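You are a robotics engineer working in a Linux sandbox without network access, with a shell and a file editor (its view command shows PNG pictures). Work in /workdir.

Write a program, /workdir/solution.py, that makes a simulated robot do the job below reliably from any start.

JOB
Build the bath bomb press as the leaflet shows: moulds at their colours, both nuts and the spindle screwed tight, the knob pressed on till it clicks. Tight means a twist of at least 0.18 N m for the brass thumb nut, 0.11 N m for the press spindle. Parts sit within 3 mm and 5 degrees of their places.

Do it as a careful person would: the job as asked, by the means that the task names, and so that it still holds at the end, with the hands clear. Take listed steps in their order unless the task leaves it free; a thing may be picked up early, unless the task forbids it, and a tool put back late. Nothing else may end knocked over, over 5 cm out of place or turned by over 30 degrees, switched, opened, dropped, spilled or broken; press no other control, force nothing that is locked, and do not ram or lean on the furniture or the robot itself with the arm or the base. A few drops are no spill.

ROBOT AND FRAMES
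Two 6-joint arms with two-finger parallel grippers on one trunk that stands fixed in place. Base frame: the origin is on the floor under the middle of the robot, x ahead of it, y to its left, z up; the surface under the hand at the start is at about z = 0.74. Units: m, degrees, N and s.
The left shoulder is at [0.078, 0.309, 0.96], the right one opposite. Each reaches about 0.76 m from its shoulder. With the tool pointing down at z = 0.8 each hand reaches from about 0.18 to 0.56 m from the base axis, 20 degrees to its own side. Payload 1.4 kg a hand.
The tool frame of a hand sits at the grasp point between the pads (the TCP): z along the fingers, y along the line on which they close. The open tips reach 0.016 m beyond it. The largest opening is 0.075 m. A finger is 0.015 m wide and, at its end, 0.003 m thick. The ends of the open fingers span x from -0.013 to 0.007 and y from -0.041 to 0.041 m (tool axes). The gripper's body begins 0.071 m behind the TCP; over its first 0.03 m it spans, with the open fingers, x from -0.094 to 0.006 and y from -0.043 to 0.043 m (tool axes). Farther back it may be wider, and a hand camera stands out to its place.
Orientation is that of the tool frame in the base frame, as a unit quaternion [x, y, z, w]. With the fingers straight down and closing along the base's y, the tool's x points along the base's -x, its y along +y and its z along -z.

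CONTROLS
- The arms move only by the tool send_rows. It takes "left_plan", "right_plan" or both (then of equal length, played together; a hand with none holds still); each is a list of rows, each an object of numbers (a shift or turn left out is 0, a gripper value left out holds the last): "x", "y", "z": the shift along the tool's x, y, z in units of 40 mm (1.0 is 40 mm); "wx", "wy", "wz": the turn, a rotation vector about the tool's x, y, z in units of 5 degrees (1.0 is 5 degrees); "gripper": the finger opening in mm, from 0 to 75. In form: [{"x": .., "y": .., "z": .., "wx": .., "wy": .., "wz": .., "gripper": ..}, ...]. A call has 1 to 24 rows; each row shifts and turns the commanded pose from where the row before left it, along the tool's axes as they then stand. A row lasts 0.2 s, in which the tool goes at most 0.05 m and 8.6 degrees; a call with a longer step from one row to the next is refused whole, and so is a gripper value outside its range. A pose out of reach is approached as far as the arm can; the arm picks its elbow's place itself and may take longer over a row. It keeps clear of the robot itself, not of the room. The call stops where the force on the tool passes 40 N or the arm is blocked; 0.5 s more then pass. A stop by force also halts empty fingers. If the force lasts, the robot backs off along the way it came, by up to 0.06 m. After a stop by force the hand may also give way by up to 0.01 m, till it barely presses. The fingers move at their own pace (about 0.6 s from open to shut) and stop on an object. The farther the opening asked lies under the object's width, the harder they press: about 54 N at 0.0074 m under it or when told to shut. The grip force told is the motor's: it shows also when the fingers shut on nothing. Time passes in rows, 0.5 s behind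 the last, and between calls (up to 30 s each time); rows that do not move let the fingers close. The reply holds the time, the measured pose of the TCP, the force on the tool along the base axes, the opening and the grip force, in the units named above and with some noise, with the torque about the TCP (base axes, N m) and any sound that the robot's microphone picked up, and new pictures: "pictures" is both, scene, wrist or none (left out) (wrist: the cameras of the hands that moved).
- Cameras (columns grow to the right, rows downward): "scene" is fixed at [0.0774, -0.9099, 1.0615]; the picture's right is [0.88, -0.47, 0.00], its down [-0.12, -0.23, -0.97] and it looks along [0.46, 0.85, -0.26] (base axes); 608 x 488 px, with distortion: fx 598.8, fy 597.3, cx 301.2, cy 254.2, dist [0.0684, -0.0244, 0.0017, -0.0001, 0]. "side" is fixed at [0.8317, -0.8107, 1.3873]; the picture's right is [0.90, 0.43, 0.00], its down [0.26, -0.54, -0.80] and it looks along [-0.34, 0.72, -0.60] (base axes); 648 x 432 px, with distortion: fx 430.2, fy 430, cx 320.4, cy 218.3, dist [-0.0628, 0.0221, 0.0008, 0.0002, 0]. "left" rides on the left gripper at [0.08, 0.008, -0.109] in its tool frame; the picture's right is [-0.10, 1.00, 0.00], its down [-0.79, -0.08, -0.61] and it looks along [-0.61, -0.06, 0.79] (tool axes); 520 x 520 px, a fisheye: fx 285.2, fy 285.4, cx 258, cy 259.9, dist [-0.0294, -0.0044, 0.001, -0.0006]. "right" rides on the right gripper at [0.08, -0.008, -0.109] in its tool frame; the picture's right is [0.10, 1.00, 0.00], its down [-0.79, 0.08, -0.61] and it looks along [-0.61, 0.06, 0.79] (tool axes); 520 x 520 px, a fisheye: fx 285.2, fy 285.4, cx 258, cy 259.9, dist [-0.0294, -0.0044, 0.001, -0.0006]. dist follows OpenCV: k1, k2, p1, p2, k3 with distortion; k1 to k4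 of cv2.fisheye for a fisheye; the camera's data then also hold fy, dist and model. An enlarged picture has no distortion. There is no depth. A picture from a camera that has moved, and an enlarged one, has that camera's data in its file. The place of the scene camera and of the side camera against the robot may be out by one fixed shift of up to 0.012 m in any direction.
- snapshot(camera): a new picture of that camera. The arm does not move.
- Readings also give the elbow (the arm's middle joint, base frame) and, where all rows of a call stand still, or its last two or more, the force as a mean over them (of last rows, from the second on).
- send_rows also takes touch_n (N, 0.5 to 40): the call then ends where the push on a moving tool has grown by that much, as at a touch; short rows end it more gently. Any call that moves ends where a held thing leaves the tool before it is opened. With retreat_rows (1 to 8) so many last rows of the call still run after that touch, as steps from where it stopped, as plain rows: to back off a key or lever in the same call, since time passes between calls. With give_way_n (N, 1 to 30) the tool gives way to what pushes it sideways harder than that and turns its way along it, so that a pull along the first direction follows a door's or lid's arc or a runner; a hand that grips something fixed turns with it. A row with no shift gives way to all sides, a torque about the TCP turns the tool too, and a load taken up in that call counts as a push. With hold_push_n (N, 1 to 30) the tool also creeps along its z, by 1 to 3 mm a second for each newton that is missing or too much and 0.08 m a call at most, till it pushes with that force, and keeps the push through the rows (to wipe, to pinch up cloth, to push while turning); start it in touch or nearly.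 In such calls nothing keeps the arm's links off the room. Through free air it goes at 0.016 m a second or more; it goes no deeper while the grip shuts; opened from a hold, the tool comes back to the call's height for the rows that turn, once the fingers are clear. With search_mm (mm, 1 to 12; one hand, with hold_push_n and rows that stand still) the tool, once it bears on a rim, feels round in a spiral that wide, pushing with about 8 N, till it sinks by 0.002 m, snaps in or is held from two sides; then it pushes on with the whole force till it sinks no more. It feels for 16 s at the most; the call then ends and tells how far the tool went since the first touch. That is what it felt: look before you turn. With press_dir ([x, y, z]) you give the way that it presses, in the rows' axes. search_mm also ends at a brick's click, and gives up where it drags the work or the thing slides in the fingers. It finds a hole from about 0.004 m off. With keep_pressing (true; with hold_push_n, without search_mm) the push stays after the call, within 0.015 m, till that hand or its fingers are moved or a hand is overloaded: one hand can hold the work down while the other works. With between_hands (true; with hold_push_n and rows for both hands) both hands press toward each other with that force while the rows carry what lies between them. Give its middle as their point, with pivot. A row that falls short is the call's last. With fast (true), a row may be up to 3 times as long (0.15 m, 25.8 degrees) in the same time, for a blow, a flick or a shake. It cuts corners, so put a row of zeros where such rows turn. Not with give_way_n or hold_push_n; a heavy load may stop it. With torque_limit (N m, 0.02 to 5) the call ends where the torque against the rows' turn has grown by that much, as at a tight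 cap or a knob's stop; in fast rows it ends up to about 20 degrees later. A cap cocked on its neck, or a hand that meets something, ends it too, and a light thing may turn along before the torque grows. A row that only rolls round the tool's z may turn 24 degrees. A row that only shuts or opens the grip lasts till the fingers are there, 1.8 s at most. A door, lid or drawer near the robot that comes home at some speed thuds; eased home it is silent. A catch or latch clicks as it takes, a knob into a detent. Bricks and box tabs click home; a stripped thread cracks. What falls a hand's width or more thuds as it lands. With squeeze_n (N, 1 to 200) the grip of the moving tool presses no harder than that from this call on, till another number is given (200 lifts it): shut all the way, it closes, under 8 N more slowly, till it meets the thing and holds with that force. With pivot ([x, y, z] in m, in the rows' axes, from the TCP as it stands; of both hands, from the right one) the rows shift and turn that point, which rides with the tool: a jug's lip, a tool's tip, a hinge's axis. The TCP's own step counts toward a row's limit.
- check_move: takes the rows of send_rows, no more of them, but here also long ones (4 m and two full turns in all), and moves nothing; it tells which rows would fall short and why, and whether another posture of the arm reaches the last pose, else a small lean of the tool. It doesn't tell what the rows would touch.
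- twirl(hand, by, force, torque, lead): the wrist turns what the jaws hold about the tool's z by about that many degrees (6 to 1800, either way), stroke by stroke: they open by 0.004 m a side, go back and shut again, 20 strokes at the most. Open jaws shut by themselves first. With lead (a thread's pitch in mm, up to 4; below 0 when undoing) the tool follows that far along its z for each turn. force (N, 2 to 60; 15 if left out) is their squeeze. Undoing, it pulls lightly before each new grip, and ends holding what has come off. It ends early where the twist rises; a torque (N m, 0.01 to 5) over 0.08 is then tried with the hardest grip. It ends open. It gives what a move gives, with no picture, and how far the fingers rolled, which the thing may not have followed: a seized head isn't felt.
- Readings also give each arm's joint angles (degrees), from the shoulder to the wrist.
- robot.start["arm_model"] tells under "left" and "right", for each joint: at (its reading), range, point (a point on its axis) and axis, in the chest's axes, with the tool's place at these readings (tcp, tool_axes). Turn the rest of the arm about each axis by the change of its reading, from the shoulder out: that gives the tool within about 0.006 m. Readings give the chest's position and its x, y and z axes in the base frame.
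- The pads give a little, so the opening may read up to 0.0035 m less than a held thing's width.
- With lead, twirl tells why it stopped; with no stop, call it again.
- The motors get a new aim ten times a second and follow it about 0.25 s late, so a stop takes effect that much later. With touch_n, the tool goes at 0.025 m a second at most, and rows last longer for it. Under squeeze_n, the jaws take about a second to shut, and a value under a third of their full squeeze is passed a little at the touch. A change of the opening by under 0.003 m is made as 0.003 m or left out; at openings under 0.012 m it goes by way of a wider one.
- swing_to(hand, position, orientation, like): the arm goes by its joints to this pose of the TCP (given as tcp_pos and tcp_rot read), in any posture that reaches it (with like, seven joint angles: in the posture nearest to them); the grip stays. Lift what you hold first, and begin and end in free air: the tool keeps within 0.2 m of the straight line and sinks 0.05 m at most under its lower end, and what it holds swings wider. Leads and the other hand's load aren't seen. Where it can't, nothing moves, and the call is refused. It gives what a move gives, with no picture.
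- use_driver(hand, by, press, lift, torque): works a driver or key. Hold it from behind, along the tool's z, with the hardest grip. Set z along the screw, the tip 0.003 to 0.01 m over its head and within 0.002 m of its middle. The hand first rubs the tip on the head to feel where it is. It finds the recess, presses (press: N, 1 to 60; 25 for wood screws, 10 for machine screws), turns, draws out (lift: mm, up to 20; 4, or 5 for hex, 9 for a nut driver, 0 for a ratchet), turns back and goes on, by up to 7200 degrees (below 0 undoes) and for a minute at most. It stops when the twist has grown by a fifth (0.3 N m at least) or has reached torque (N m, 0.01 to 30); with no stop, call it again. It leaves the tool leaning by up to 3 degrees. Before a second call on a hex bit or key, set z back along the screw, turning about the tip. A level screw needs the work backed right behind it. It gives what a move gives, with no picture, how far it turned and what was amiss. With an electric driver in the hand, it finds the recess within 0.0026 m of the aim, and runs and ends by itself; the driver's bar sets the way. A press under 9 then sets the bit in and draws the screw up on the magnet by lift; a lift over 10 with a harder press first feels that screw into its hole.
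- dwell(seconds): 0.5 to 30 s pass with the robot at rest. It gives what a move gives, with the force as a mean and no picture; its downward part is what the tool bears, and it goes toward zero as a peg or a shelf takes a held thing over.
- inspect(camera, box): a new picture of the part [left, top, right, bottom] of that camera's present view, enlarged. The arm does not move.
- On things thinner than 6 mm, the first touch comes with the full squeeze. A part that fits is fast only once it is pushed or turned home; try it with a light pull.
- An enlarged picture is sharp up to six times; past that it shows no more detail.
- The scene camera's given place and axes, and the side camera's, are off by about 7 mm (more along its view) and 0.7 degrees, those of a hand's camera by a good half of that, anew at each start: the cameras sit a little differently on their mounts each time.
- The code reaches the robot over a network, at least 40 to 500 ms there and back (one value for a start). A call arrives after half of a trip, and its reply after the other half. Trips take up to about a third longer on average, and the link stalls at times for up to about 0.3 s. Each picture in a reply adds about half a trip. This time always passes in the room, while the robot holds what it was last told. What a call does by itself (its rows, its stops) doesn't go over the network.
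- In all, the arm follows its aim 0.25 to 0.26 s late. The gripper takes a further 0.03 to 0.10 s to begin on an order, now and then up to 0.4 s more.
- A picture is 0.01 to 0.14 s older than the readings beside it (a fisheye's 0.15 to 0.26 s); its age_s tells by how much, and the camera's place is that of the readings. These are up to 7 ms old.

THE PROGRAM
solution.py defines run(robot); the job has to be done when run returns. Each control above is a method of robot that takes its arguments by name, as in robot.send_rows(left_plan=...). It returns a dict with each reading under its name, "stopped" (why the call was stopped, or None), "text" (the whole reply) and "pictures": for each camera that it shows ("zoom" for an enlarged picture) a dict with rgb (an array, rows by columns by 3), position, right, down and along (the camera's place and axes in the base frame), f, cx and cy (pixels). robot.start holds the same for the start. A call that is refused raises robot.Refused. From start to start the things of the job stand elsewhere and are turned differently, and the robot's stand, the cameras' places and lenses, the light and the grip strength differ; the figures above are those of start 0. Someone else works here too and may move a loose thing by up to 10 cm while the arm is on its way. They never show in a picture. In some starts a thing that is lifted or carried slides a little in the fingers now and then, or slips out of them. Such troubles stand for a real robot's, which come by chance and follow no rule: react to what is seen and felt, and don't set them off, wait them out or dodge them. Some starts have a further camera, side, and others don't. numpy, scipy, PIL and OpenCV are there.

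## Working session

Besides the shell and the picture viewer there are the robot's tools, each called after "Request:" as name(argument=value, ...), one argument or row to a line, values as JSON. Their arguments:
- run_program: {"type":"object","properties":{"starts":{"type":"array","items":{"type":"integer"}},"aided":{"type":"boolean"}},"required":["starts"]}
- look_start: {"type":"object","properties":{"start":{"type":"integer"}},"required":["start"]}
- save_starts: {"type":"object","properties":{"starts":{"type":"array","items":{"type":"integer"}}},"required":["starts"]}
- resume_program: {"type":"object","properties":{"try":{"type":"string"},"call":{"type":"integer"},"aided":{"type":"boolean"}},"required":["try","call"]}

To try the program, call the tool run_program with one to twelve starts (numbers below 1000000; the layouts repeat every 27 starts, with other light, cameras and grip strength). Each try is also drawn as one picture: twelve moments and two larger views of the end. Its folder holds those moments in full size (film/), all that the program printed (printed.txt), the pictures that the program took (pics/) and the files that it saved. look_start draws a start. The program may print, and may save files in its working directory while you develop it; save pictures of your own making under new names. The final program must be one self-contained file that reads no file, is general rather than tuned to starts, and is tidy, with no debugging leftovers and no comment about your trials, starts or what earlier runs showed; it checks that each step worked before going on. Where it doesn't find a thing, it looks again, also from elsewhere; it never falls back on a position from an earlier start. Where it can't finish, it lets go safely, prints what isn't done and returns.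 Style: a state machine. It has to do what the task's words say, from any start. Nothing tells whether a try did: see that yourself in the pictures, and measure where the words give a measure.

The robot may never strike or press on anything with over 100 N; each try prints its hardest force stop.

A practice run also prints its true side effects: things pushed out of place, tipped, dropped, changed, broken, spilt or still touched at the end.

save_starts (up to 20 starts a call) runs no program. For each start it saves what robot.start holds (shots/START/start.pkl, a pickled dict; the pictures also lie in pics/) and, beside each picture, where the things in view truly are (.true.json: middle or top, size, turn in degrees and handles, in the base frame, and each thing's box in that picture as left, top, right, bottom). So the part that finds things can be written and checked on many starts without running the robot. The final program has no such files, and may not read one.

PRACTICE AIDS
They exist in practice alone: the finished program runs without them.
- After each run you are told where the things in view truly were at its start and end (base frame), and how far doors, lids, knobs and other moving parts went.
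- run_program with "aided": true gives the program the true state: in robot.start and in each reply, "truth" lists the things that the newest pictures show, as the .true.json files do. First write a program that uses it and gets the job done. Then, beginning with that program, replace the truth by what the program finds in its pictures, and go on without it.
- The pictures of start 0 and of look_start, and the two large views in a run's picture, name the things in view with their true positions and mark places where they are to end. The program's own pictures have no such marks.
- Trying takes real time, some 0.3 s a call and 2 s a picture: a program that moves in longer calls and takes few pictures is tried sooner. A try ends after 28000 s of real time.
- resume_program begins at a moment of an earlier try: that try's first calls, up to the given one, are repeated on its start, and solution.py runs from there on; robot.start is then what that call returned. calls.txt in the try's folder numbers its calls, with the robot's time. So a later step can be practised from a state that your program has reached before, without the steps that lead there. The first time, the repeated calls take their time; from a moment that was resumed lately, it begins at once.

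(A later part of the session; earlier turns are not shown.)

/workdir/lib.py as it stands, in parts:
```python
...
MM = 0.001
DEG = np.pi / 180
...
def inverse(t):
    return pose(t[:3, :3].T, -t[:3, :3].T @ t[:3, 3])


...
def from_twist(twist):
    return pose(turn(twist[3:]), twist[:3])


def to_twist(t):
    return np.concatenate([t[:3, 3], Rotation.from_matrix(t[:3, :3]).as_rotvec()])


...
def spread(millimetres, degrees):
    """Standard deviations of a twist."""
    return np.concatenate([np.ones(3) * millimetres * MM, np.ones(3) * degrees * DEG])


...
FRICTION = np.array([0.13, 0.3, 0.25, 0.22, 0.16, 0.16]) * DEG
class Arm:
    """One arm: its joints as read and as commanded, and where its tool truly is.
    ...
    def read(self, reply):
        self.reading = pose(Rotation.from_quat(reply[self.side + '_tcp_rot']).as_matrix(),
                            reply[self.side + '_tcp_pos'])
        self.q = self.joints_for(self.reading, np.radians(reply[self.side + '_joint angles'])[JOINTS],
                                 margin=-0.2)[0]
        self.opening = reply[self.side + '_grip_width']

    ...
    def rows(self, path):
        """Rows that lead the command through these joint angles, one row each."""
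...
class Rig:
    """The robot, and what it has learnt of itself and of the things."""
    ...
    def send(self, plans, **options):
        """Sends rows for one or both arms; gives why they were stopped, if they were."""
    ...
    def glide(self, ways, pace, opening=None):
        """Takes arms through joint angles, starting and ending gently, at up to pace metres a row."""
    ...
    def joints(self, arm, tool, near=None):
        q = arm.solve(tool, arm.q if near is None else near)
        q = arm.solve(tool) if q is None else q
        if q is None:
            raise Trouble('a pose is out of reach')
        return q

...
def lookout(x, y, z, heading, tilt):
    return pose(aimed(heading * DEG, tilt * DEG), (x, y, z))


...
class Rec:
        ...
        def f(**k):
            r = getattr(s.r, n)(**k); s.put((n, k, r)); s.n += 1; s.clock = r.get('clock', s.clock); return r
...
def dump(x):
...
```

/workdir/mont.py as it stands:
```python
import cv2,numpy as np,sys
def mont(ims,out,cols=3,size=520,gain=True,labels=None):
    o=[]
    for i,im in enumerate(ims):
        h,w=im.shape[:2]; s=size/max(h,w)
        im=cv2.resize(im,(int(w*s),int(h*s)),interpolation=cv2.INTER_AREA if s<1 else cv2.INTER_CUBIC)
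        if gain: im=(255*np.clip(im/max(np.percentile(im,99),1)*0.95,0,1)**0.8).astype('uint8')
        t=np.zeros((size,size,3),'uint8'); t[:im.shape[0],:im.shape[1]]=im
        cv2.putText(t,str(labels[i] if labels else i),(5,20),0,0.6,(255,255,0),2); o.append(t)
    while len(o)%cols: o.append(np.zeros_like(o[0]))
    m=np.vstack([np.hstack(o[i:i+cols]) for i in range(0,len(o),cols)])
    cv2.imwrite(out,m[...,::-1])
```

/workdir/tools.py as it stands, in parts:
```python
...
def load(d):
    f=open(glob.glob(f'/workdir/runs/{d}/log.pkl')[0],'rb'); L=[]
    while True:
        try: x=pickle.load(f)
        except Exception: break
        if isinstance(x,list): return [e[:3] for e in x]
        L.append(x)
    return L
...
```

```bash
cd /workdir; head -150 runs/010_start16/notes.txt | cut -c1-170
```

```text
   0    0 == survey  
   2    5     look r 
   3    5     look l 
   5    9     look r 
   6    9     look l 
   8   14     look r 
   9   14     look l 
  11   19     look r 
  12   19     look l 
  14   22     look r 
  15   22     look l 
  17   26     look r 
  18   26     look l 
  18   26   found teal lower mould 0.83 [442.23 237.47 744.6 ] [ 0.01 -0.02  1.  ]
  18   26   found yellow lower mould 0.79 [442.8  322.76 744.96] [ 0.01 -0.01  1.  ]
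  18   26   found pink lower mould 0.82 [441.56 152.56 744.73] [ 0.01 -0.01  1.  ]
  18   26   found sleeve 0.88 [611.22 151.37 744.69] [-0.01 -0.    1.  ]
  18   26   found sleeve 0.88 [611.85 236.62 746.19] [-0.01 -0.01  1.  ]
  18   26   found sleeve 0.94 [480.3  406.77 744.28] [-0.   -0.01  1.  ]
  18   26   found teal upper mould 0.82 [527.16 321.96 746.14] [-0.01  0.    1.  ]
  18   26   found yellow upper mould 0.85 [527.06 151.4  743.53] [-0.01  0.01  1.  ]
  18   26   found pink upper mould 0.81 [527.13 236.72 744.76] [-0.01  0.01  1.  ]
  18   26   found tube 0.8 [ 536.31 -314.48  742.98] [0.   0.01 1.  ]
  18   26   found tube 0.74 [ 536.68 -528.34  740.03] [0. 0. 1.]
  18   26   found plate 0.77 [568.77 -84.84 754.8 ] [-0.01 -0.    1.  ]
  18   26   found bar 0.91 [ 625.41 -132.85  753.96] [-0. -0.  1.]
  18   26   found nut 0.77 [ 455.51 -368.31  742.46] [-0.  0.  1.]
  18   26   found nut 0.79 [ 456.2  -308.62  742.28] [-0.  0.  1.]
  18   26   found cream tray 0.88 [ 494.53 -383.76  739.74] [-0.  0.  1.]
  18   26   found blue tray 0.6 [596.67 -64.64 739.11] [0.   0.01 1.  ]
  18   26   found knob 0.6 [ 456.52 -442.77  742.1 ] [0.01 0.01 1.  ]
  18   26   found spindle 0.71 [ 477.52 -529.34  739.34] [-0.  0.  1.]
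  18   26 missing []
  18   26 == bring_base  
  18   26   post left (np.float64(2.069806960263527), 20, 0)
  18   26   route left 0.94 0.0
  20   60     look l base:0.78
  20   60   post right (np.float64(2.2618118815079913), 10, 0)
  20   60   route right 0.94 0.0
  22   64     look r base:0.79
  24   68     look l base:0.78
  27   73     look r base:0.78
  29   76   posts [0.0115, 0.0115]
  36   92     look l base:0.77
  37   92     look r base:0.77 tube:0.47
  37   92   base [290.26  -1.7  759.61] 0.4613457994880688
  37   92 == choose  
  37   92     left 0 2.49 1.31
  37   92     left 10 2.49 1.04
  37   92     left 20 2.49 -0.5
  37   92     left 30 2.49 0.66
  37   92     left 40 2.49 0.88
  37   92     left 48 2.25 0.95
  37   92     left 55 0.11 0.98
  37   92 == grasp teal lower mould left
  37   92   route right 0.917 0.0
  38   98   route left 0.914 -0.3
  40  102     look l tlow:0.73
  42  104     look l tlow:0.71
  44  108     settle [ 1.21 -0.17 -0.47  0.07 -0.1   0.27] [ 0.08  0.74 -0.44 -0.16  0.21  0.39]
  46  112     settle [ 0.78 -0.51  0.9  -0.25  0.02 -0.31] [-0.05  0.79 -0.74 -0.38 -0.03 -0.06]
  48  115     settle [ 0.36  0.34  0.87 -0.03  0.02 -0.19] [-0.01  0.79 -0.96 -0.58 -0.07 -0.2 ]
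  50  117     look l tlow:0.66
  50  117   at grasp [-1.28 -0.13 -0.79 -0.01  0.3   0.14]
  51  119   took teal lower mould 44.0
  53  121     look l tlow:0.73
  53  121   in hand [ 1.46 -0.02 -0.18  0.05 -0.16 -0.27]
  53  121 == fit teal lower mould left
  53  121   route left 0.86 0.0
  55  127     look l base:0.71 tlow:0.82
  57  131     settle [ 0.89  1.26 -0.02 -0.05 -0.27  0.08] [-0.05  0.64 -0.32 -0.04 -0.11  0.06]
  59  135     settle [ 0.96  1.45  3.21 -0.38  0.44  0.2 ] [-0.02  0.19 -0.35 -0.06  0.26  0.3 ]
  61  139     settle [-0.92 -0.69 -1.25  0.1  -0.    0.09] [ 0.09  0.19 -0.03  0.13  0.28  0.5 ]
  62  139     look l base:0.74 tlow:0.79
  62  139   hover [ 0.74 -0.63  1.3  -0.23 -0.03 -0.08]
  64  143     settle [ 0.12 -0.58 -0.36  0.02 -0.41 -0.3 ] [-0.08  0.27 -0.    0.12 -0.13  0.03]
  66  147     settle [-0.19  0.01 -1.15  0.05  0.27  0.08] [0.04 0.33 0.12 0.29 0.15 0.24]
  68  151     settle [ 0.2  -0.17  1.01 -0.12 -0.35  0.06] [-0.12  0.17  0.26  0.3  -0.21  0.14]
  69  151     look l base:0.74 tlow:0.73
  69  151   hover [ 0.18 -0.08 -1.07  0.21 -0.25 -0.06]
  71  154     look l base:0.79 tlow:0.79
  71  154   entered [-0.02 -0.62  3.7  -0.21  0.04 -0.06]
  74  159     settle [ 1.07  1.6   1.88 -0.41  0.1   0.04] [0.04 0.12 0.13 0.32 0.19 0.12]
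  76  163     settle [ 0.22 -0.55 -0.67  0.11 -0.1   0.16] [-0.03  0.17  0.23  0.31  0.11  0.21]
  78  167     settle [-0.71 -0.98 -1.28  0.12 -0.1   0.05] [0.01 0.15 0.59 0.51 0.03 0.3 ]
  79  167     look l base:0.75 tlow:0.74
  79  167   hover [ 1.1  -0.59  1.24 -0.11 -0.15 -0.12]
  81  172     settle [ 0.43  0.85  0.66 -0.17  0.29  0.12] [0.06 0.05 0.58 0.59 0.29 0.47]
  83  175     settle [-0.6   0.1   1.08 -0.01 -0.24 -0.14] [0.05 0.02 0.43 0.36 0.04 0.32]
  85  179     settle [ 0.01 -1.28 -0.82  0.14  0.03  0.12] [ 0.04 -0.1   0.86  0.51  0.1   0.42]
  86  179     look l base:0.74 tlow:0.77
  86  179   hover [ 0.8  -1.09  0.85 -0.17 -0.06 -0.11]
  88  184     settle [ 0.    0.58 -0.4   0.18  0.04 -0.02] [0.08 0.24 0.31 0.12 0.17 0.43]
  90  188     settle [-0.35  0.26  1.51 -0.43  0.1  -0.15] [ 0.13 -0.28  0.91  0.63  0.19  0.34]
  92  192     settle [ 0.47  0.16 -1.2  -0.03 -0.48  0.2 ] [-0.09 -0.05  0.87  0.73 -0.29  0.32]
  93  192     look l base:0.69 tlow:0.78
  93  192   hover [-0.06  0.22  1.25  0.25 -0.45 -0.13]
  95  195     look l base:0.77 tlow:0.73
  95  195   entered [ 0.47 -0.07  1.45  0.   -0.02  0.19]
  97  196   shifted teal lower mould [-0.49 -0.11  0.35 -0.13  0.48  0.02] 0.71 0.8
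  97  196     look l base:0.77 tlow:0.80
  97  196   seated [ 0.02 -0.47  0.77 -0.36  0.32  0.2 ]
 100  200     look l base:0.76 tlow:0.81
 100  200   left [ 0.3  -0.8  -1.34  0.44  1.03  0.2 ]
 100  200 == choose teal lower mould left
 100  200     left 0 2.48 1.39
 100  200     left 10 2.48 1.14
 100  200     left 20 2.49 0.97
 100  200     left 30 2.49 0.89
 100  200     left 40 2.49 0.89
 100  200     left 48 2.29 0.95
 100  200     left 55 0.16 1.01
 100  200 == grasp yellow lower mould left
 100  200   route left 0.86 0.0
 102  207     look l ylow:0.82
 104  209     look l ylow:0.72
 106  213     settle [-1.77 -1.42 -1.57 -0.26 -0.17  0.45] [-0.22  0.39  0.49  0.3  -0.03  0.27]
 108  217     settle [-1.44 -0.75 -0.63 -0.1  -0.06 -0.35] [-0.35  0.24  0.94  0.49 -0.11 -0.22]
 110  220     settle [ 1.67 -0.09  2.07  0.36  0.44  0.35] [-0.26 -0.09  0.98  0.72  0.1   0.22]
 112  222     look l ylow:0.65
 112  222   at grasp [ 0.13  1.25 -0.58 -0.12  0.08 -0.42]
 113  224   took yellow lower mould 42.6
 115  226     look l ylow:0.80
 115  226   in hand [-0.08 -0.02 -0.1   0.07 -0.14  0.41]
 115  226 == fit yellow lower mould left
 115  226   route left 0.86 0.0
 117  232     look l base:0.88 ylow:0.69
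 119  236     settle [-0.34 -1.19  0.28 -0.36  0.    0.37] [-0.19  0.16  0.45  0.29 -0.2   0.21]
 121  239     settle [ 0.77  0.03 -0.09  0.31  0.21  0.03] [-0.07  0.15  0.46  0.47  0.13  0.36]
 123  243     settle [-1.12  0.16 -0.03 -0.05 -0.13 -0.02] [-0.06  0.04  0.7   0.46  0.07  0.35]
 124  243     look l base:0.87 ylow:0.75
 124  243   hover [ 0.9  -0.62 -0.11 -0.07  0.    0.01]
 126  247     settle [ 0.87 -0.41 -0.01  0.06 -0.05 -0.01] [-0.1   0.26  0.29  0.21  0.12  0.3 ]
 128  251     settle [-1.2   0.05 -1.15  0.09  0.06  0.04] [-0.05  0.07  0.92  0.69  0.21  0.39]
 130  254     settle [ 0.87  0.3   1.52 -0.29 -0.03 -0.13] [-0.12  0.11  0.47  0.26 -0.09  0.19]
 131  254     look l base:0.85 ylow:0.74
 131  254   hover [-0.17  1.   -1.64  0.18 -0.14  0.16]
 133  259     settle [-0.95 -2.35 -0.52 -0.15 -0.11  0.1 ] [-0.23  0.22  0.56  0.34 -0.01 -0.1 ]
 135  262     settle [0.45 0.43 0.86 0.05 0.15 0.1 ] [-0.17  0.09  0.56  0.34  0.05  0.06]
 137  266     settle [-0.76  0.44 -1.2   0.07 -0.1   0.11] [-0.09  0.16  0.75  0.48  0.11  0.25]
 138  266     look l base:0.86 ylow:0.77
 138  266   hover [ 0.59 -0.4   1.21 -0.13  0.04 -0.17]
 140  270     settle [ 0.21 -1.06  0.75  0.07  0.09 -0.2 ] [-0.18  0.03  0.78  0.45  0.19 -0.04]
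 142  274     settle [-0.3   0.06 -1.23 -0.33 -0.    0.05] [-0.3   0.08  1.01  0.74 -0.14 -0.1 ]
 144  277     settle [ 0.61 -0.04  0.15  0.23 -0.11  0.17] [-0.24  0.3   0.58  0.39  0.07  0.12]
 145  277   shifted base [-0.74 -0.35 -0.16  0.1  -0.1  -0.12] 0.8 0.86
 145  277     look l base:0.86 ylow:0.79
 145  277   hover [ 0.22  0.68  0.04 -0.32  0.17 -0.05]
 147  280   shifted yellow lower mould [ 1.14 -0.12 -1.08 -0.06 -0.6   0.  ] 0.81 0.89
 147  280     look l base:0.84 ylow:0.89
```

```bash
cd /workdir && for s in 2 5 6 16; do echo; grep -B22 Traceback runs/010_start$s/notes.txt | cut -c1-170; done
```

```text
 234  433     look l base:0.48 sleev:0.60 sleev:0.40 tube:0.44 nut:0.29 nut:0.19 knob:0.16
 236  438     settle [-1.94  1.15 -1.46  0.11 -0.1   0.05] [0.36 0.71 0.53 0.93 0.45 0.38]
 238  441     settle [-2.79  1.64 -0.39 -0.45 -0.68  0.17] [0.41 0.92 0.35 0.06 0.35 0.21]
 240  445     settle [-2.87  0.67 -0.08 -0.15 -0.47  0.38] [ 0.33  1.13  0.38 -0.28  0.36  0.3 ]
 241  448   set down [10.58  1.33 10.64  0.54 -2.41 -0.3 ]
 244  451     look l sleev:0.37 sleev:0.47 bar:0.39 nut:0.35 nut:0.43 knob:0.30
 244  451 == choose sleeve left
 244  451     left 0 2.5 2.47
 244  451     left 10 2.5 2.48
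 244  451     left 20 2.5 2.15
 244  451     left 30 2.5 0.68
 244  451     left 40 2.49 1.13
 244  451     left 48 2.47 0.37
 244  451     left 55 2.38 0.41
 244  451     right 30 2.49 2.48
 244  451     right 40 2.48 2.45
 244  451     right 48 2.46 1.67
 244  451     right 55 2.46 1.29
 244  451 == grasp sleeve left
 244  451   route left 0.86 0.0
 246  458   shifted sleeve [ 0.36 -7.93  2.14 -2.99  3.74 -1.33] 0.3 0.47
 246  458     look l sleev:0.47 spind:0.27
 246  458 Traceback (most recent call last):

 160  282   hover [-0.16 -0.56  0.22 -0.21 -0.18 -0.02]
 162  286     settle [ 1.96  0.18  3.77  0.01 -0.03  0.13] [ 0.14  0.17 -0.59 -0.79  0.17  0.3 ]
 164  289     settle [-1.1   0.42  0.13  0.05  0.08 -0.13] [ 0.24 -0.11 -0.17 -0.58  0.22  0.27]
 166  292     settle [0.18 0.03 1.01 0.05 0.08 0.02] [ 0.26 -0.28 -0.18 -0.69  0.27  0.31]
 167  292     look l base:0.78 plow:0.74
 167  292   hover [-0.07  0.16 -0.98  0.06  0.05 -0.06]
 169  295   shifted pink lower mould [ 0.7  -1.66 -1.62 -1.02 -0.8   0.01] 0.74 0.86
 169  295     look l base:0.70 plow:0.86
 169  295   entered [ 1.44 -1.23 -0.88 -0.49 -1.26 -0.08]
 171  297     look l base:0.72 plow:0.86
 171  297   seated [ 1.61 -1.4  -1.14 -0.02 -1.17 -0.05]
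 174  300     look l base:0.69 plow:0.79
 174  300   left [ 1.08 -0.66 -2.46  0.83 -1.14 -0.05]
 174  300 == choose pink lower mould left
 174  300     left 40 2.48 2.5
 174  300     left 48 2.48 2.5
 174  300     left 55 1.81 2.49
 174  300     right 48 0.78 2.21
 174  300     right 55 1.86 2.09
 174  300 == grasp sleeve left
 174  300   route left 0.86 0.0
 176  306     look l sleev:0.48 sleev:0.40
 176  306 Traceback (most recent call last):

  86  184   entered [-1.   -0.72  0.83 -0.8   0.78  0.28]
  88  186     look l base:0.73 tlow:0.86
  88  186   seated [-1.04 -0.63  0.02 -0.77  0.63  0.22]
  91  190     look l base:0.74 tlow:0.75
  91  190   left [-1.07 -0.1  -1.18 -1.41  1.71  0.22]
  91  190 == choose teal lower mould left
  91  190     left 0 2.5 1.39
  91  190     left 10 2.5 1.14
  91  190     left 20 2.5 0.97
  91  190     left 30 2.5 0.89
  91  190     left 40 2.5 0.89
  91  190     left 48 2.03 0.95
  91  190 == grasp yellow lower mould left
  91  190   route left 0.86 0.0
  94  199     look l ylow:0.72
  96  201     look l ylow:0.00
  98  205     settle [-0.55  1.56  1.71  0.12 -0.15  0.26] [ 0.35  0.2   0.05 -0.25  0.26  0.64]
 100  209     settle [-1.31 -0.34 -1.62  0.08  0.09  0.03] [ 0.34 -0.05  0.9   0.42  0.35  0.67]
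 102  213     settle [ 1.83  0.33  2.13 -0.29  0.27 -0.08] [ 0.28 -0.11  0.45  0.18  0.07  0.52]
 104  215     look l ylow:0.01
 104  215   at grasp [-0.23 -0.13 -0.38 -0.12 -0.13 -0.13]
 105  217   took yellow lower mould 0.0
 105  217 Traceback (most recent call last):

 421  730     look l base:0.83 yupp:0.81
 421  730   seated [ 1.01 -0.8   1.31 -0.14 -0.25  0.15]
 424  733     look l base:0.81 yupp:0.84
 424  733   left [ 0.78 -0.83 -0.46 -0.14 -0.04  0.17]
 424  733 == choose yellow upper mould left
 424  733     left 0 2.4 1.5
 424  733     left 10 2.5 1.5
 424  733     left 20 2.49 1.5
 424  733     left 30 2.49 1.43
 424  733     left 40 2.5 1.43
 424  733     left 48 2.5 1.43
 424  733     left 55 1.2 1.43
 424  733 == grasp pink upper mould left
 424  733   route left 0.86 0.0
 427  743     look l pupp:0.77
 429  745     look l pupp:0.79
 431  749     settle [ 3.06  4.93 -0.55  0.14 -0.23 -0.03] [-0.31  2.12 -3.09 -1.44 -0.07 -0.32]
 433  753     settle [-0.18  0.89  0.81 -0.34  0.06  0.05] [-0.28  1.88 -2.82 -1.08 -0.01 -0.22]
 435  757     settle [ 0.42 -0.36 -1.64  0.55 -0.15 -0.02] [-0.38  2.63 -3.86 -1.93 -0.18 -0.35]
 437  759     look l pupp:0.07
 437  759   at grasp [ 0.34 -0.47  0.19 -0.09 -0.03 -0.04]
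 438  760   took pink upper mould 0.0
 438  760 Traceback (most recent call last):
```

```bash
cd /workdir && export OMP_NUM_THREADS=1 && cat > t8.py <<'E'
from lib import *
from tools import *
L=load('010_start16'); s='left'
for rd in (None,3,2):
    a=Arm(L[0][2],s); C=a.reading.copy(); E=[]
    for i,(n,k,r) in enumerate(L[1:]):
        if s+'_plan' not in k: continue
        for row in k[s+'_plan']:
            v=np.array([row.get(x,0) for x in('x','y','z','wx','wy','wz')]); v=v if rd is None else v.round(rd)
            C=C@from_twist(v*spread(40,5))
        a.read(r); E.append([i,*(C[:3,3]-a.reading[:3,3])/MM,*to_twist(C@inverse(a.reading))[3:]/DEG])
    E=np.array(E); print(rd,E[:,1:].std(0),np.diff(E[:,1:],axis=0).std(0))
    if rd is None: print(E[::12])
print(L[45][1]); print(L[45][2]['text'])
import os
for s in (2,5,6,16):
    F=sorted(glob.glob('runs/010_start%d/st/*'%s)); t0=os.path.getmtime(F[0]); print(s,t0%10000,[(int(f[-8:-4]),int(os.path.getmtime(f)-t0)) for f in F[::3]])
E
python3 t8.py; ls runs/010_start16 | head -20; head -5 runs/010_start16/calls.txt | cut -c1-200; nproc; ps aux --sort=-%cpu | head -5
```

```text
None [2.31 1.36 3.56 0.36 0.37 0.16] [1.83 1.22 5.03 0.56 0.47 0.18]
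[[  0.     0.14  -0.58  -1.45  -0.04  -0.08  -0.04]
 [ 31.     6.43   2.97  10.     0.19  -1.66  -0.25]
 [ 48.    -0.7    0.18  -3.09  -0.07   0.09  -0.04]
 [ 64.     1.76  -0.57   3.86  -0.56  -0.14   0.11]
 [ 79.     2.28  -1.68   5.14  -0.86  -0.52   0.32]
 [ 93.    -1.95   0.94  -4.44  -0.13   0.33   0.22]
 [110.    -3.52   1.35  -3.91  -0.03   0.19   0.24]
 [126.     1.23   1.12   1.77  -0.71  -0.17   0.31]
 [140.     1.09   2.3    1.88  -0.25  -0.01   0.12]
 [158.     1.65   4.75   0.88  -0.35  -0.4    0.42]
 [174.     0.57   1.2    1.21  -0.64  -0.48  -0.03]
 [188.     2.16   0.9    1.22  -0.42  -0.27   0.05]
 [206.     1.54   5.5   -5.27  -0.29   0.13   0.02]
 [221.     5.26  -0.03   4.83  -1.25  -0.42  -0.01]
 [235.     4.85   1.29   3.    -0.58  -0.35  -0.06]
 [253.     3.7    3.36  -3.75  -0.5    0.05  -0.17]
 [268.     3.59   2.02  -2.42  -0.14  -0.     0.4 ]
 [285.     3.34   3.75  -0.6   -0.26   0.18   0.26]
 [301.     4.4    3.59   2.36   0.05  -0.34   0.01]
 [316.     2.82   2.57  -2.93   0.07   0.13   0.15]
 [330.     4.26   2.91  -2.68   0.07  -0.03   0.34]
 [348.     3.29   2.21  -5.91   0.04   0.42   0.26]
 [364.     5.5   -0.5    4.61  -0.75  -0.32  -0.05]
 [378.     3.37   1.05   5.19  -0.95  -0.45  -0.09]
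 [396.     5.02   3.76   1.49  -0.48  -0.15   0.13]
 [411.     3.01   3.06  -2.13   0.2    0.06   0.25]
 [429.     6.46   4.11   1.47  -0.27  -0.15   0.08]]
3 [2.01 1.24 3.59 0.38 0.37 0.17] [1.84 1.22 5.03 0.56 0.47 0.18]
2 [14.21 10.66  6.4   0.69  0.46  2.48] [5.24 5.   5.07 0.57 0.46 0.18]
{'left_plan': [{'x': -0.027247215972255046, 'y': 0.015063192455209984, 'z': -0.06906680319944958, 'wx': 0.0323585992416951, 'wy': -0.03859452195037058, 'wz': -0.010115773521345375}, {'x': -0.04943465599168834, 'y': 0.02811710241109322, 'z': -0.12873104101490673, 'wx': 0.059702366721244085, 'wy': -0.07199157764393302, 'wz': -0.018556902070491155}, {'x': -0.026201116934151947, 'y': 0.015024098716666379, 'z': -0.06952216153854329, 'wx': 0.03193581368832909, 'wy': -0.03893386071596483, 'wz': -0.009867332795082007}, {}]}
clock: 109.2
left_tcp_pos: [0.4641, 0.2504, 0.7996]
left_tcp_rot: [0.021, 0.999, 0.017, -0.04]
left_contact_force: [0.5, 0.9, -0.5]
left_ft_torque: [0.03, 0.01, -0.01]
left_grip_width: 0.0577
left_gripper_force: 0.2
left_joint angles: [7.1, 53.4, 0.0, 69.2, 62.1, 91.5, 4.8]
left_elbow: [0.2901, 0.271, 1.1169]
right_tcp_pos: [0.3161, -0.407, 0.9711]
right_tcp_rot: [0.032, 0.999, 0.007, -0.016]
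right_contact_force: [-0.1, 0.5, -1.1]
right_ft_torque: [-0.01, -0.02, 0.0]
right_grip_width: 0.0395
right_gripper_force: 0.1
right_joint angles: [-20.2, 12.3, 0.0, 93.3, 76.4, 89.8, -16.6]
right_elbow: [0.132, -0.326, 1.2181]
left joints allow a turn about the tool's z of: [120.0, -110.0]
chest position: [-0.0001, -0.0001, 0.96]
chest axes: [[1.0, 0.0, 0.0], [0.0, 1.0, 0.0], [0.0, 0.0, 1.0]]
2 3412.6886405944824 [(0, 0), (53, 211), (112, 382), (165, 546), (216, 706)]
5 3411.4226298332214 [(0, 0), (54, 216), (122, 418)]
6 3409.812769651413 [(0, 0), (53, 227)]
16 3412.4581441879272 [(0, 0), (53, 220), (152, 537), (217, 720), (287, 947), (354, 1139), (424, 1383)]
calls.txt
film
film.png
log.pkl
notes.txt
ov
pics
printed.txt
solution.py
st
1 4.8 s send_rows
2 5.0 s snapshot
3 5.7 s snapshot
4 9.3 s send_rows
5 9.5 s snapshot
1
USER       PID %CPU %MEM    VSZ   RSS TTY      STAT START   TIME COMMAND
root         1  0.3  0.3  65228 12964 ?        S<Ll 10:18   0:23 /process_api --firecracker-init --addr 0.0.0.0:2024 --max-ws-buffer-size 32768 --block-local-connections --log-vsock-port 5002 --control-vsock-port 5001 --listen-vsock-port 2024 --tcp-readiness-only --auth-required
root      1654  0.2  0.0      0     0 ?        I    10:52   0:15 [kdamond.0]
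root        43  0.0  0.0      0     0 ?        SN   10:18   0:01 [khugepaged]
```

```bash
cd /workdir && cat > e7.py <<'E'
def run(robot):
    global REC
    REC=Rec(robot); R=Rig(REC); A=R.arms
    Q={R.left:R.joints(R.left,lookout(0.32,0.10,0.87,-30,0)),R.right:R.joints(R.right,lookout(0.32,-0.20,0.90,20,0))}
    R.glide({a:[Q[a]] for a in A},0.036)
    out=[]
    def play(tag,offs):
        R.send({a:a.rows([Q[a]+o for o in offs]) for a in A}); out.append((tag,[(a.aim-Q[a])/DEG for a in A],[(a.q-Q[a])/DEG for a in A]))
    S=np.array([1,1,-1,-1,1,1])*DEG
    # staircase
    play('back',[-1.2*S,-1.2*S])
    for x in np.arange(-1.0,0.61,0.1): play('up',[x*S])
    for x in np.arange(0.5,-0.51,-0.1): play('dn',[x*S])
    for k in range(5): play('slow',[-1.0*S,-1.0*S]+[x*S for x in np.linspace(-0.5,0.25,8)])
    for k in range(5): play('quick',[-1.0*S,-1.0*S]+[x*S for x in (-0.3,0.05,0.2,0.25)])
    D=np.array([1,-1,1,-1,1,1])*DEG
    for k in range(6): play('dith10',[(-1)**(i+k)*D*x for i,x in enumerate(np.linspace(0.9,0,10))])
    for k in range(6): play('dithF',[(-1)**(i+k)*np.sign(D)*FRICTION*x for i,x in enumerate(np.linspace(3,0,8))])
    pickle.dump(out,open('out.pkl','wb'))
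E
cat lib.py e7.py > solution.py
```

```text
(no output)
```

Request:
run_program(
  starts=[16,5],
)

```text
start 16: the program ran to its end; ended at 81 s after 52 calls; force stops 0; side effects: none; picture: runs/011_start16/film.png
truly, at the start (base frame, m): press base middle [0.49, -0.07, 0.81], turned -90.0 degrees; pink lower mould middle [0.461, 0.166, 0.759], turned -90.0 degrees; mould sleeve middle [0.499, 0.418, 0.766], turned 36.0 degrees; pink upper mould middle [0.545, 0.25, 0.762], turned -90.0 degrees; yellow lower mould middle [0.461, 0.334, 0.759], turned -90.0 degrees; mould sleeve middle [0.629, 0.25, 0.77], turned -90.0 degrees; yellow upper mould middle [0.545, 0.166, 0.762], turned -90.0 degrees; teal lower mould middle [0.461, 0.25, 0.759], turned -90.0 degrees; mould sleeve middle [0.629, 0.166, 0.77], turned -90.0 degrees; teal upper mould middle [0.545, 0.334, 0.762], turned -90.0 degrees; wide press plate middle [0.59, -0.07, 0.761], turned -90.0 degrees; red head bar middle [0.646, -0.118, 0.763], turned 88.0 degrees; stop tube middle [0.56, -0.3, 0.775], turned -90.0 degrees; stop tube middle [0.562, -0.514, 0.771], turned 38.0 degrees; brass thumb nut middle [0.48, -0.295, 0.751], turned -90.0 degrees; brass thumb nut middle [0.48, -0.355, 0.751], turned -90.0 degrees
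truly, at the end (base frame, m): press base middle [0.49, -0.07, 0.81], turned -90.0 degrees; pink lower mould middle [0.461, 0.166, 0.759], turned -90.0 degrees; mould sleeve middle [0.499, 0.418, 0.766], turned 36.0 degrees; pink upper mould middle [0.545, 0.25, 0.762], turned -90.0 degrees; yellow lower mould middle [0.461, 0.334, 0.759], turned -90.0 degrees; mould sleeve middle [0.629, 0.25, 0.77], turned -90.0 degrees; yellow upper mould middle [0.545, 0.166, 0.762], turned -90.0 degrees; teal lower mould middle [0.461, 0.25, 0.759], turned -90.0 degrees; mould sleeve middle [0.629, 0.166, 0.77], turned -90.0 degrees; teal upper mould middle [0.545, 0.334, 0.762], turned -90.0 degrees; wide press plate middle [0.59, -0.07, 0.761], turned -90.0 degrees; red head bar middle [0.646, -0.118, 0.763], turned 88.0 degrees; stop tube middle [0.56, -0.3, 0.775], turned -90.0 degrees; stop tube middle [0.562, -0.514, 0.771], turned 38.0 degrees; brass thumb nut middle [0.48, -0.295, 0.751], turned -90.0 degrees; brass thumb nut middle [0.48, -0.355, 0.751], turned -90.0 degrees

start 5: the program ran to its end; ended at 78 s after 52 calls; force stops 0; side effects: none; picture: runs/011_start5/film.png
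truly, at the start (base frame, m): press base middle [0.481, -0.161, 0.81], turned -92.0 degrees; pink lower mould middle [0.461, 0.066, 0.759], turned -90.0 degrees; mould sleeve middle [0.629, 0.234, 0.77], turned -90.0 degrees; pink upper mould middle [0.545, 0.15, 0.762], turned -90.0 degrees; yellow lower mould middle [0.461, 0.234, 0.759], turned -90.0 degrees; mould sleeve middle [0.629, 0.15, 0.77], turned -90.0 degrees; yellow upper mould middle [0.545, 0.066, 0.762], turned -90.0 degrees; teal lower mould middle [0.461, 0.15, 0.759], turned -90.0 degrees; mould sleeve middle [0.629, 0.066, 0.77], turned -90.0 degrees; teal upper mould middle [0.532, 0.316, 0.758], turned 152.0 degrees; wide press plate middle [0.59, -0.17, 0.761], turned -90.0 degrees; red head bar middle [0.657, -0.17, 0.763], turned -90.0 degrees; stop tube middle [0.56, -0.4, 0.775], turned -90.0 degrees; stop tube middle [0.479, -0.609, 0.771], turned 85.0 degrees; brass thumb nut middle [0.48, -0.395, 0.751], turned -90.0 degrees; brass thumb nut middle [0.517, -0.443, 0.751], turned -59.0 degrees
truly, at the end (base frame, m): press base middle [0.481, -0.161, 0.81], turned -92.0 degrees; pink lower mould middle [0.461, 0.066, 0.759], turned -90.0 degrees; mould sleeve middle [0.629, 0.234, 0.77], turned -90.0 degrees; pink upper mould middle [0.545, 0.15, 0.762], turned -90.0 degrees; yellow lower mould middle [0.461, 0.234, 0.759], turned -90.0 degrees; mould sleeve middle [0.629, 0.15, 0.77], turned -90.0 degrees; yellow upper mould middle [0.545, 0.066, 0.762], turned -90.0 degrees; teal lower mould middle [0.461, 0.15, 0.759], turned -90.0 degrees; mould sleeve middle [0.629, 0.066, 0.77], turned -90.0 degrees; teal upper mould middle [0.532, 0.316, 0.758], turned 152.0 degrees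; wide press plate middle [0.59, -0.17, 0.761], turned -90.0 degrees; red head bar middle [0.657, -0.17, 0.763], turned -90.0 degrees; stop tube middle [0.56, -0.4, 0.775], turned -90.0 degrees; stop tube middle [0.479, -0.609, 0.771], turned 85.0 degrees; brass thumb nut middle [0.48, -0.395, 0.751], turned -90.0 degrees; brass thumb nut middle [0.517, -0.443, 0.751], turned -59.0 degrees
```

```bash
cd /workdir; python3 - <<'E'
import pickle,numpy as np,matplotlib
E
python3 - <<'E'
import pickle,numpy as np
np.set_printoptions(precision=2,suppress=True,linewidth=200)
O=[pickle.load(open('/workdir/runs/011_start%d/out.pkl'%s,'rb')) for s in (16,5)]
for a,b in zip(*O): print('%-6s %5.2f'%(a[0],a[1][0][0]),*[' '.join('%5.2f'%x for x in q)+' |' for q in (*a[2],*b[2])])
E
```

```text
back   -1.20 -1.04 -0.79  1.05  1.28 -1.06 -1.06 | -0.84 -1.21  1.35  0.96 -1.02 -1.12 | -1.03 -1.06  1.27  0.86 -1.00 -0.82 | -0.87 -0.95  1.10  1.08 -0.92 -1.02 |
up     -1.00 -0.90 -0.72  1.02  1.24 -1.06 -1.03 | -0.84 -1.22  1.31  0.89 -1.00 -1.12 | -1.02 -1.04  1.22  0.90 -1.00 -0.82 | -0.84 -0.93  1.08  1.09 -0.92 -0.98 |
up     -0.90 -0.72 -0.78  1.05  0.87 -0.79 -0.99 | -0.87 -1.19  1.26  0.92 -1.00 -1.15 | -1.01 -0.90  0.70  1.16 -0.96 -0.80 | -0.89 -0.77  0.64  1.36 -0.92 -1.03 |
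up     -0.80 -0.69 -0.74  0.95  0.94 -0.79 -0.96 | -0.83 -0.97  0.99  0.97 -1.00 -1.11 | -0.87 -0.77  0.63  1.10 -0.96 -0.78 | -0.93 -0.60  0.32  1.29 -0.88 -0.96 |
up     -0.70 -0.74 -0.76  0.96  0.84 -0.75 -0.86 | -0.62 -0.85  1.06  0.72 -0.64 -1.01 | -0.70 -0.61  0.25  1.21 -0.92 -0.71 | -0.78 -0.66  0.42  1.13 -0.86 -0.94 |
up     -0.60 -0.62 -0.69  0.62  0.85 -0.77 -0.74 | -0.64 -0.68  0.83  0.78 -0.64 -1.03 | -0.82 -0.70  0.36  1.04 -0.98 -0.72 | -0.66 -0.65  0.49  0.73 -0.69 -0.69 |
up     -0.50 -0.57 -0.54  0.54  0.65 -0.47 -0.70 | -0.57 -0.41  0.49  0.85 -0.64 -0.96 | -0.51 -0.64  0.64  0.39 -0.49 -0.42 | -0.60 -0.62  0.48  0.60 -0.67 -0.74 |
up     -0.40 -0.48 -0.39  0.44  0.60 -0.47 -0.63 | -0.58 -0.15  0.13  0.84 -0.62 -0.97 | -0.51 -0.60  0.61  0.35 -0.60 -0.52 | -0.47 -0.52  0.36  0.62 -0.67 -0.62 |
up     -0.30 -0.37 -0.24  0.15  0.63 -0.43 -0.53 | -0.44 -0.47  0.45  0.07 -0.35 -0.24 | -0.64 -0.45  0.42  0.49 -0.64 -0.54 | -0.52 -0.49  0.34  0.60 -0.67 -0.66 |
up     -0.20 -0.25 -0.12  0.21  0.03 -0.26 -0.51 | -0.31 -0.40  0.43  0.02 -0.35 -0.23 | -0.44 -0.28  0.11  0.52 -0.60 -0.45 | -0.43 -0.44  0.42  0.16 -0.49 -0.57 |
up     -0.10 -0.25 -0.12  0.21  0.03 -0.26 -0.51 | -0.15 -0.21  0.07  0.18 -0.35 -0.07 | -0.18 -0.26  0.31 -0.03 -0.22 -0.31 | -0.36 -0.38  0.26  0.15 -0.47 -0.50 |
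up      0.00 -0.24 -0.11  0.19  0.03 -0.26 -0.50 | -0.10 -0.20  0.08  0.16 -0.35 -0.02 | -0.10 -0.24  0.25 -0.00 -0.21 -0.23 | -0.08 -0.24  0.26  0.09 -0.01 -0.24 |
up      0.10  0.05 -0.02 -0.00 -0.09  0.08 -0.22 | -0.09 -0.06 -0.10  0.02 -0.08  0.10 | -0.03  0.01 -0.02  0.02 -0.21 -0.16 |  0.05  0.06 -0.13  0.19 -0.01 -0.12 |
up      0.20  0.18  0.10 -0.13 -0.08  0.09 -0.09 |  0.10  0.06 -0.16  0.08 -0.10  0.18 | -0.03  0.13 -0.14 -0.08 -0.17 -0.15 |  0.27  0.18 -0.19  0.12 -0.00  0.10 |
up      0.30  0.23  0.41 -0.52 -0.01  0.09 -0.04 |  0.19  0.15 -0.41  0.12 -0.07  0.15 | -0.01  0.46 -0.59  0.03 -0.17 -0.14 |  0.20  0.22 -0.30 -0.01  0.15  0.16 |
up      0.40  0.35  0.22 -0.30 -0.53  0.41  0.07 |  0.44  0.41 -0.58 -0.01  0.29  0.40 |  0.28  0.42 -0.46 -0.50  0.26  0.01 |  0.28  0.42 -0.36 -0.15  0.15  0.24 |
up      0.50  0.48  0.30 -0.37 -0.43  0.37  0.20 |  0.48  0.62 -0.75 -0.03  0.41  0.44 |  0.34  0.49 -0.62 -0.42  0.26  0.07 |  0.48  0.37 -0.36 -0.31  0.32  0.44 |
up      0.60  0.54  0.67 -0.76 -0.41  0.37  0.27 |  0.56  0.72 -0.83 -0.39  0.48  0.51 |  0.44  0.33 -0.40 -0.62  0.20  0.17 |  0.46  0.60 -0.43 -0.46  0.32  0.42 |
dn      0.50  0.48  0.59 -0.71 -0.38  0.37  0.21 |  0.56  0.70 -0.80 -0.39  0.48  0.52 |  0.33  0.33 -0.41 -0.62  0.20  0.20 |  0.45  0.58 -0.43 -0.44  0.31  0.41 |
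dn      0.40  0.55  0.59 -0.67 -0.28  0.44  0.27 |  0.48  0.66 -0.62 -0.43  0.45  0.43 |  0.36  0.31 -0.39 -0.61  0.20  0.23 |  0.44  0.56 -0.38 -0.47  0.31  0.40 |
dn      0.30  0.28  0.44 -0.25 -0.47  0.28  0.26 |  0.41  0.76 -0.73 -0.19  0.40  0.37 |  0.40  0.34 -0.41 -0.58  0.31  0.26 |  0.32  0.53 -0.43 -0.31  0.18  0.29 |
dn      0.20  0.38  0.46 -0.17 -0.43  0.35  0.22 |  0.29  0.58 -0.41 -0.45  0.43  0.36 |  0.28  0.35 -0.47 -0.10  0.13  0.15 |  0.32  0.37 -0.23 -0.35  0.18  0.28 |
dn      0.10  0.26  0.23 -0.12 -0.40  0.28  0.13 |  0.10  0.57 -0.33 -0.13 -0.01  0.18 |  0.27  0.35 -0.38 -0.16  0.24  0.14 |  0.15  0.28 -0.18 -0.30  0.17  0.12 |
dn      0.00  0.17  0.15  0.07 -0.12  0.00  0.04 |  0.10  0.14  0.03 -0.15  0.13  0.17 |  0.19  0.24 -0.07 -0.09  0.26  0.05 |  0.05  0.30 -0.19  0.11 -0.03  0.02 |
dn     -0.10 -0.04  0.12  0.13 -0.20 -0.11 -0.06 |  0.07  0.09  0.04 -0.11  0.13  0.15 |  0.08  0.13  0.21 -0.14 -0.04 -0.05 |  0.07  0.18 -0.09  0.13 -0.03  0.03 |
dn     -0.20 -0.08 -0.20  0.54 -0.24 -0.00 -0.09 |  0.07 -0.02  0.39 -0.24  0.11  0.15 | -0.10  0.11  0.22 -0.13 -0.04 -0.12 | -0.03 -0.08  0.25  0.06 -0.03 -0.07 |
dn     -0.30 -0.21 -0.23  0.51 -0.18 -0.00 -0.23 | -0.14 -0.17  0.42  0.05 -0.28 -0.06 | -0.10 -0.06  0.25  0.01 -0.04 -0.12 | -0.08 -0.11  0.28  0.05 -0.03 -0.12 |
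dn     -0.40 -0.39 -0.17  0.42  0.08 -0.34 -0.29 | -0.18 -0.47  0.74  0.02 -0.28 -0.10 | -0.27 -0.18  0.41 -0.02 -0.05 -0.28 | -0.17 -0.09  0.29  0.36 -0.10 -0.21 |
dn     -0.50 -0.44 -0.38  0.58  0.17 -0.24 -0.35 | -0.47 -0.44  0.50  0.67 -0.48 -0.28 | -0.59 -0.32  0.49  0.12 -0.45 -0.49 | -0.17 -0.26  0.38  0.32 -0.08 -0.32 |
slow    0.25  0.20 -0.04  0.10 -0.29  0.13  0.18 |  0.07 -0.01  0.02 -0.17 -0.19  0.15 |  0.15 -0.15 -0.15  0.07  0.14  0.47 |  0.04  0.18 -0.21 -0.09  0.04 -0.00 |
slow    0.25  0.18 -0.13  0.22 -0.31  0.13  0.27 |  0.29  0.00 -0.03 -0.20  0.06  0.14 |  0.08  0.08 -0.23 -0.01 -0.02 -0.18 | -0.08 -0.11  0.11 -0.15 -0.19 -0.11 |
slow    0.25  0.26 -0.19  0.21 -0.24  0.13 -0.01 | -0.02  0.16 -0.22  0.15 -0.12 -0.06 |  0.14 -0.17 -0.09 -0.23  0.11  0.35 |  0.18  0.04 -0.10 -0.03  0.15  0.14 |
slow    0.25  0.08 -0.21  0.47 -0.49  0.13 -0.05 |  0.06 -0.33  0.20 -0.12 -0.06 -0.11 | -0.08 -0.08 -0.02  0.01 -0.17  0.13 |  0.03 -0.09  0.14 -0.12 -0.32 -0.00 |
slow    0.25  0.02 -0.29  0.32 -0.34 -0.09 -0.25 | -0.01  0.08 -0.22  0.22 -0.12 -0.29 |  0.03  0.04 -0.28 -0.01 -0.24 -0.24 |  0.09 -0.10 -0.02 -0.29 -0.26 -0.08 |
quick   0.25  0.22 -0.23  0.29 -0.39  0.17  0.05 | -0.18 -0.27  0.21 -0.11 -0.31 -0.34 | -0.09 -0.22  0.15 -0.07 -0.28  0.11 | -0.02 -0.08  0.00 -0.19 -0.17 -0.17 |
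quick   0.25 -0.02 -0.21  0.22 -0.13  0.09 -0.04 |  0.01 -0.07 -0.06  0.05 -0.33 -0.16 | -0.02 -0.35  0.28 -0.17 -0.23 -0.03 | -0.01 -0.38  0.27 -0.05 -0.19 -0.17 |
quick   0.25 -0.04  0.07 -0.29  0.06 -0.02  0.05 | -0.16 -0.22  0.01 -0.06 -0.17 -0.19 |  0.09 -0.29  0.05  0.19 -0.06  0.08 | -0.03 -0.28  0.19 -0.09 -0.31 -0.17 |
quick   0.25  0.12 -0.24  0.35 -0.65  0.26 -0.01 | -0.01 -0.21  0.25 -0.10 -0.32 -0.04 | -0.05 -0.35  0.07  0.10 -0.38 -0.06 |  0.06 -0.23  0.22 -0.02 -0.10  0.03 |
quick   0.25  0.11 -0.31  0.27  0.03  0.05  0.09 | -0.08 -0.24  0.36 -0.30 -0.31 -0.22 |  0.25 -0.47  0.28 -0.23 -0.04 -0.02 | -0.00 -0.05  0.05 -0.16 -0.19 -0.03 |
dith10  0.00  0.14 -0.45  0.51 -0.06  0.05  0.12 | -0.19 -0.28  0.28  0.07 -0.24 -0.23 | -0.03 -0.50  0.37  0.03 -0.17 -0.04 | -0.00 -0.30  0.23 -0.06 -0.08 -0.17 |
dith10  0.00  0.04 -0.28  0.36 -0.03 -0.10  0.14 | -0.17 -0.37  0.28  0.04 -0.21 -0.09 | -0.02 -0.39  0.35  0.09 -0.10  0.08 | -0.03  0.03 -0.13  0.32 -0.03 -0.07 |
dith10  0.00 -0.10 -0.49  0.37  0.11  0.04 -0.12 |  0.05 -0.42  0.40  0.02  0.01 -0.10 |  0.05 -0.44  0.37  0.02 -0.06 -0.07 | -0.00 -0.06  0.05  0.21 -0.14 -0.04 |
dith10  0.00  0.04 -0.46  0.36 -0.01  0.09 -0.09 | -0.00 -0.25  0.16  0.26 -0.26 -0.15 | -0.21 -0.53  0.47 -0.18 -0.24 -0.12 | -0.04 -0.07 -0.03  0.19 -0.12  0.03 |
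dith10  0.00 -0.01 -0.36  0.40 -0.16  0.09  0.08 | -0.15 -0.28  0.16  0.30 -0.26 -0.29 | -0.11 -0.04 -0.21  0.41 -0.15 -0.13 | -0.16 -0.14  0.04  0.07 -0.10 -0.08 |
dith10  0.00  0.03 -0.25  0.37 -0.17 -0.06 -0.09 |  0.06 -0.24  0.24  0.10 -0.12 -0.08 | -0.16 -0.43  0.44 -0.15 -0.28 -0.06 | -0.08  0.01 -0.17  0.39 -0.03  0.11 |
dithF   0.00 -0.18 -0.28  0.43 -0.14 -0.22 -0.30 | -0.13 -0.35  0.32  0.08 -0.35 -0.27 | -0.06 -0.38  0.26 -0.14 -0.23  0.03 | -0.12 -0.36  0.25  0.07 -0.22 -0.16 |
dithF   0.00 -0.15 -0.24  0.52 -0.23 -0.11  0.06 | -0.00 -0.16  0.24  0.12 -0.14 -0.04 | -0.07 -0.42  0.52 -0.09 -0.21  0.03 | -0.09 -0.21  0.13 -0.08 -0.19 -0.12 |
dithF   0.00  0.04 -0.43  0.69 -0.27  0.04  0.03 | -0.06  0.03  0.03  0.14 -0.14  0.02 | -0.19 -0.55  0.16  0.22 -0.39 -0.31 | -0.13 -0.00 -0.03  0.21 -0.26 -0.16 |
dithF   0.00 -0.08 -0.24  0.18  0.11 -0.11 -0.09 | -0.02  0.04  0.19 -0.02 -0.14 -0.16 | -0.12 -0.56  0.51 -0.09 -0.28 -0.03 | -0.15  0.13 -0.05  0.12 -0.15 -0.18 |
dithF   0.00 -0.15 -0.39  0.42 -0.02 -0.21 -0.06 | -0.08 -0.16  0.43  0.04 -0.17 -0.25 | -0.06 -0.33  0.12  0.22 -0.21 -0.18 | -0.15 -0.09  0.35 -0.19 -0.24 -0.19 |
dithF   0.00 -0.05 -0.22  0.36  0.06 -0.04  0.05 |  0.02 -0.23  0.67 -0.35 -0.12 -0.12 | -0.14 -0.24  0.00  0.24 -0.21 -0.15 | -0.18  0.10  0.16 -0.19 -0.24  0.01 |Traceback (most recent call last):
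  File "<stdin>", line 1, in <module>
ModuleNotFoundError: No module named 'matplotlib'
```

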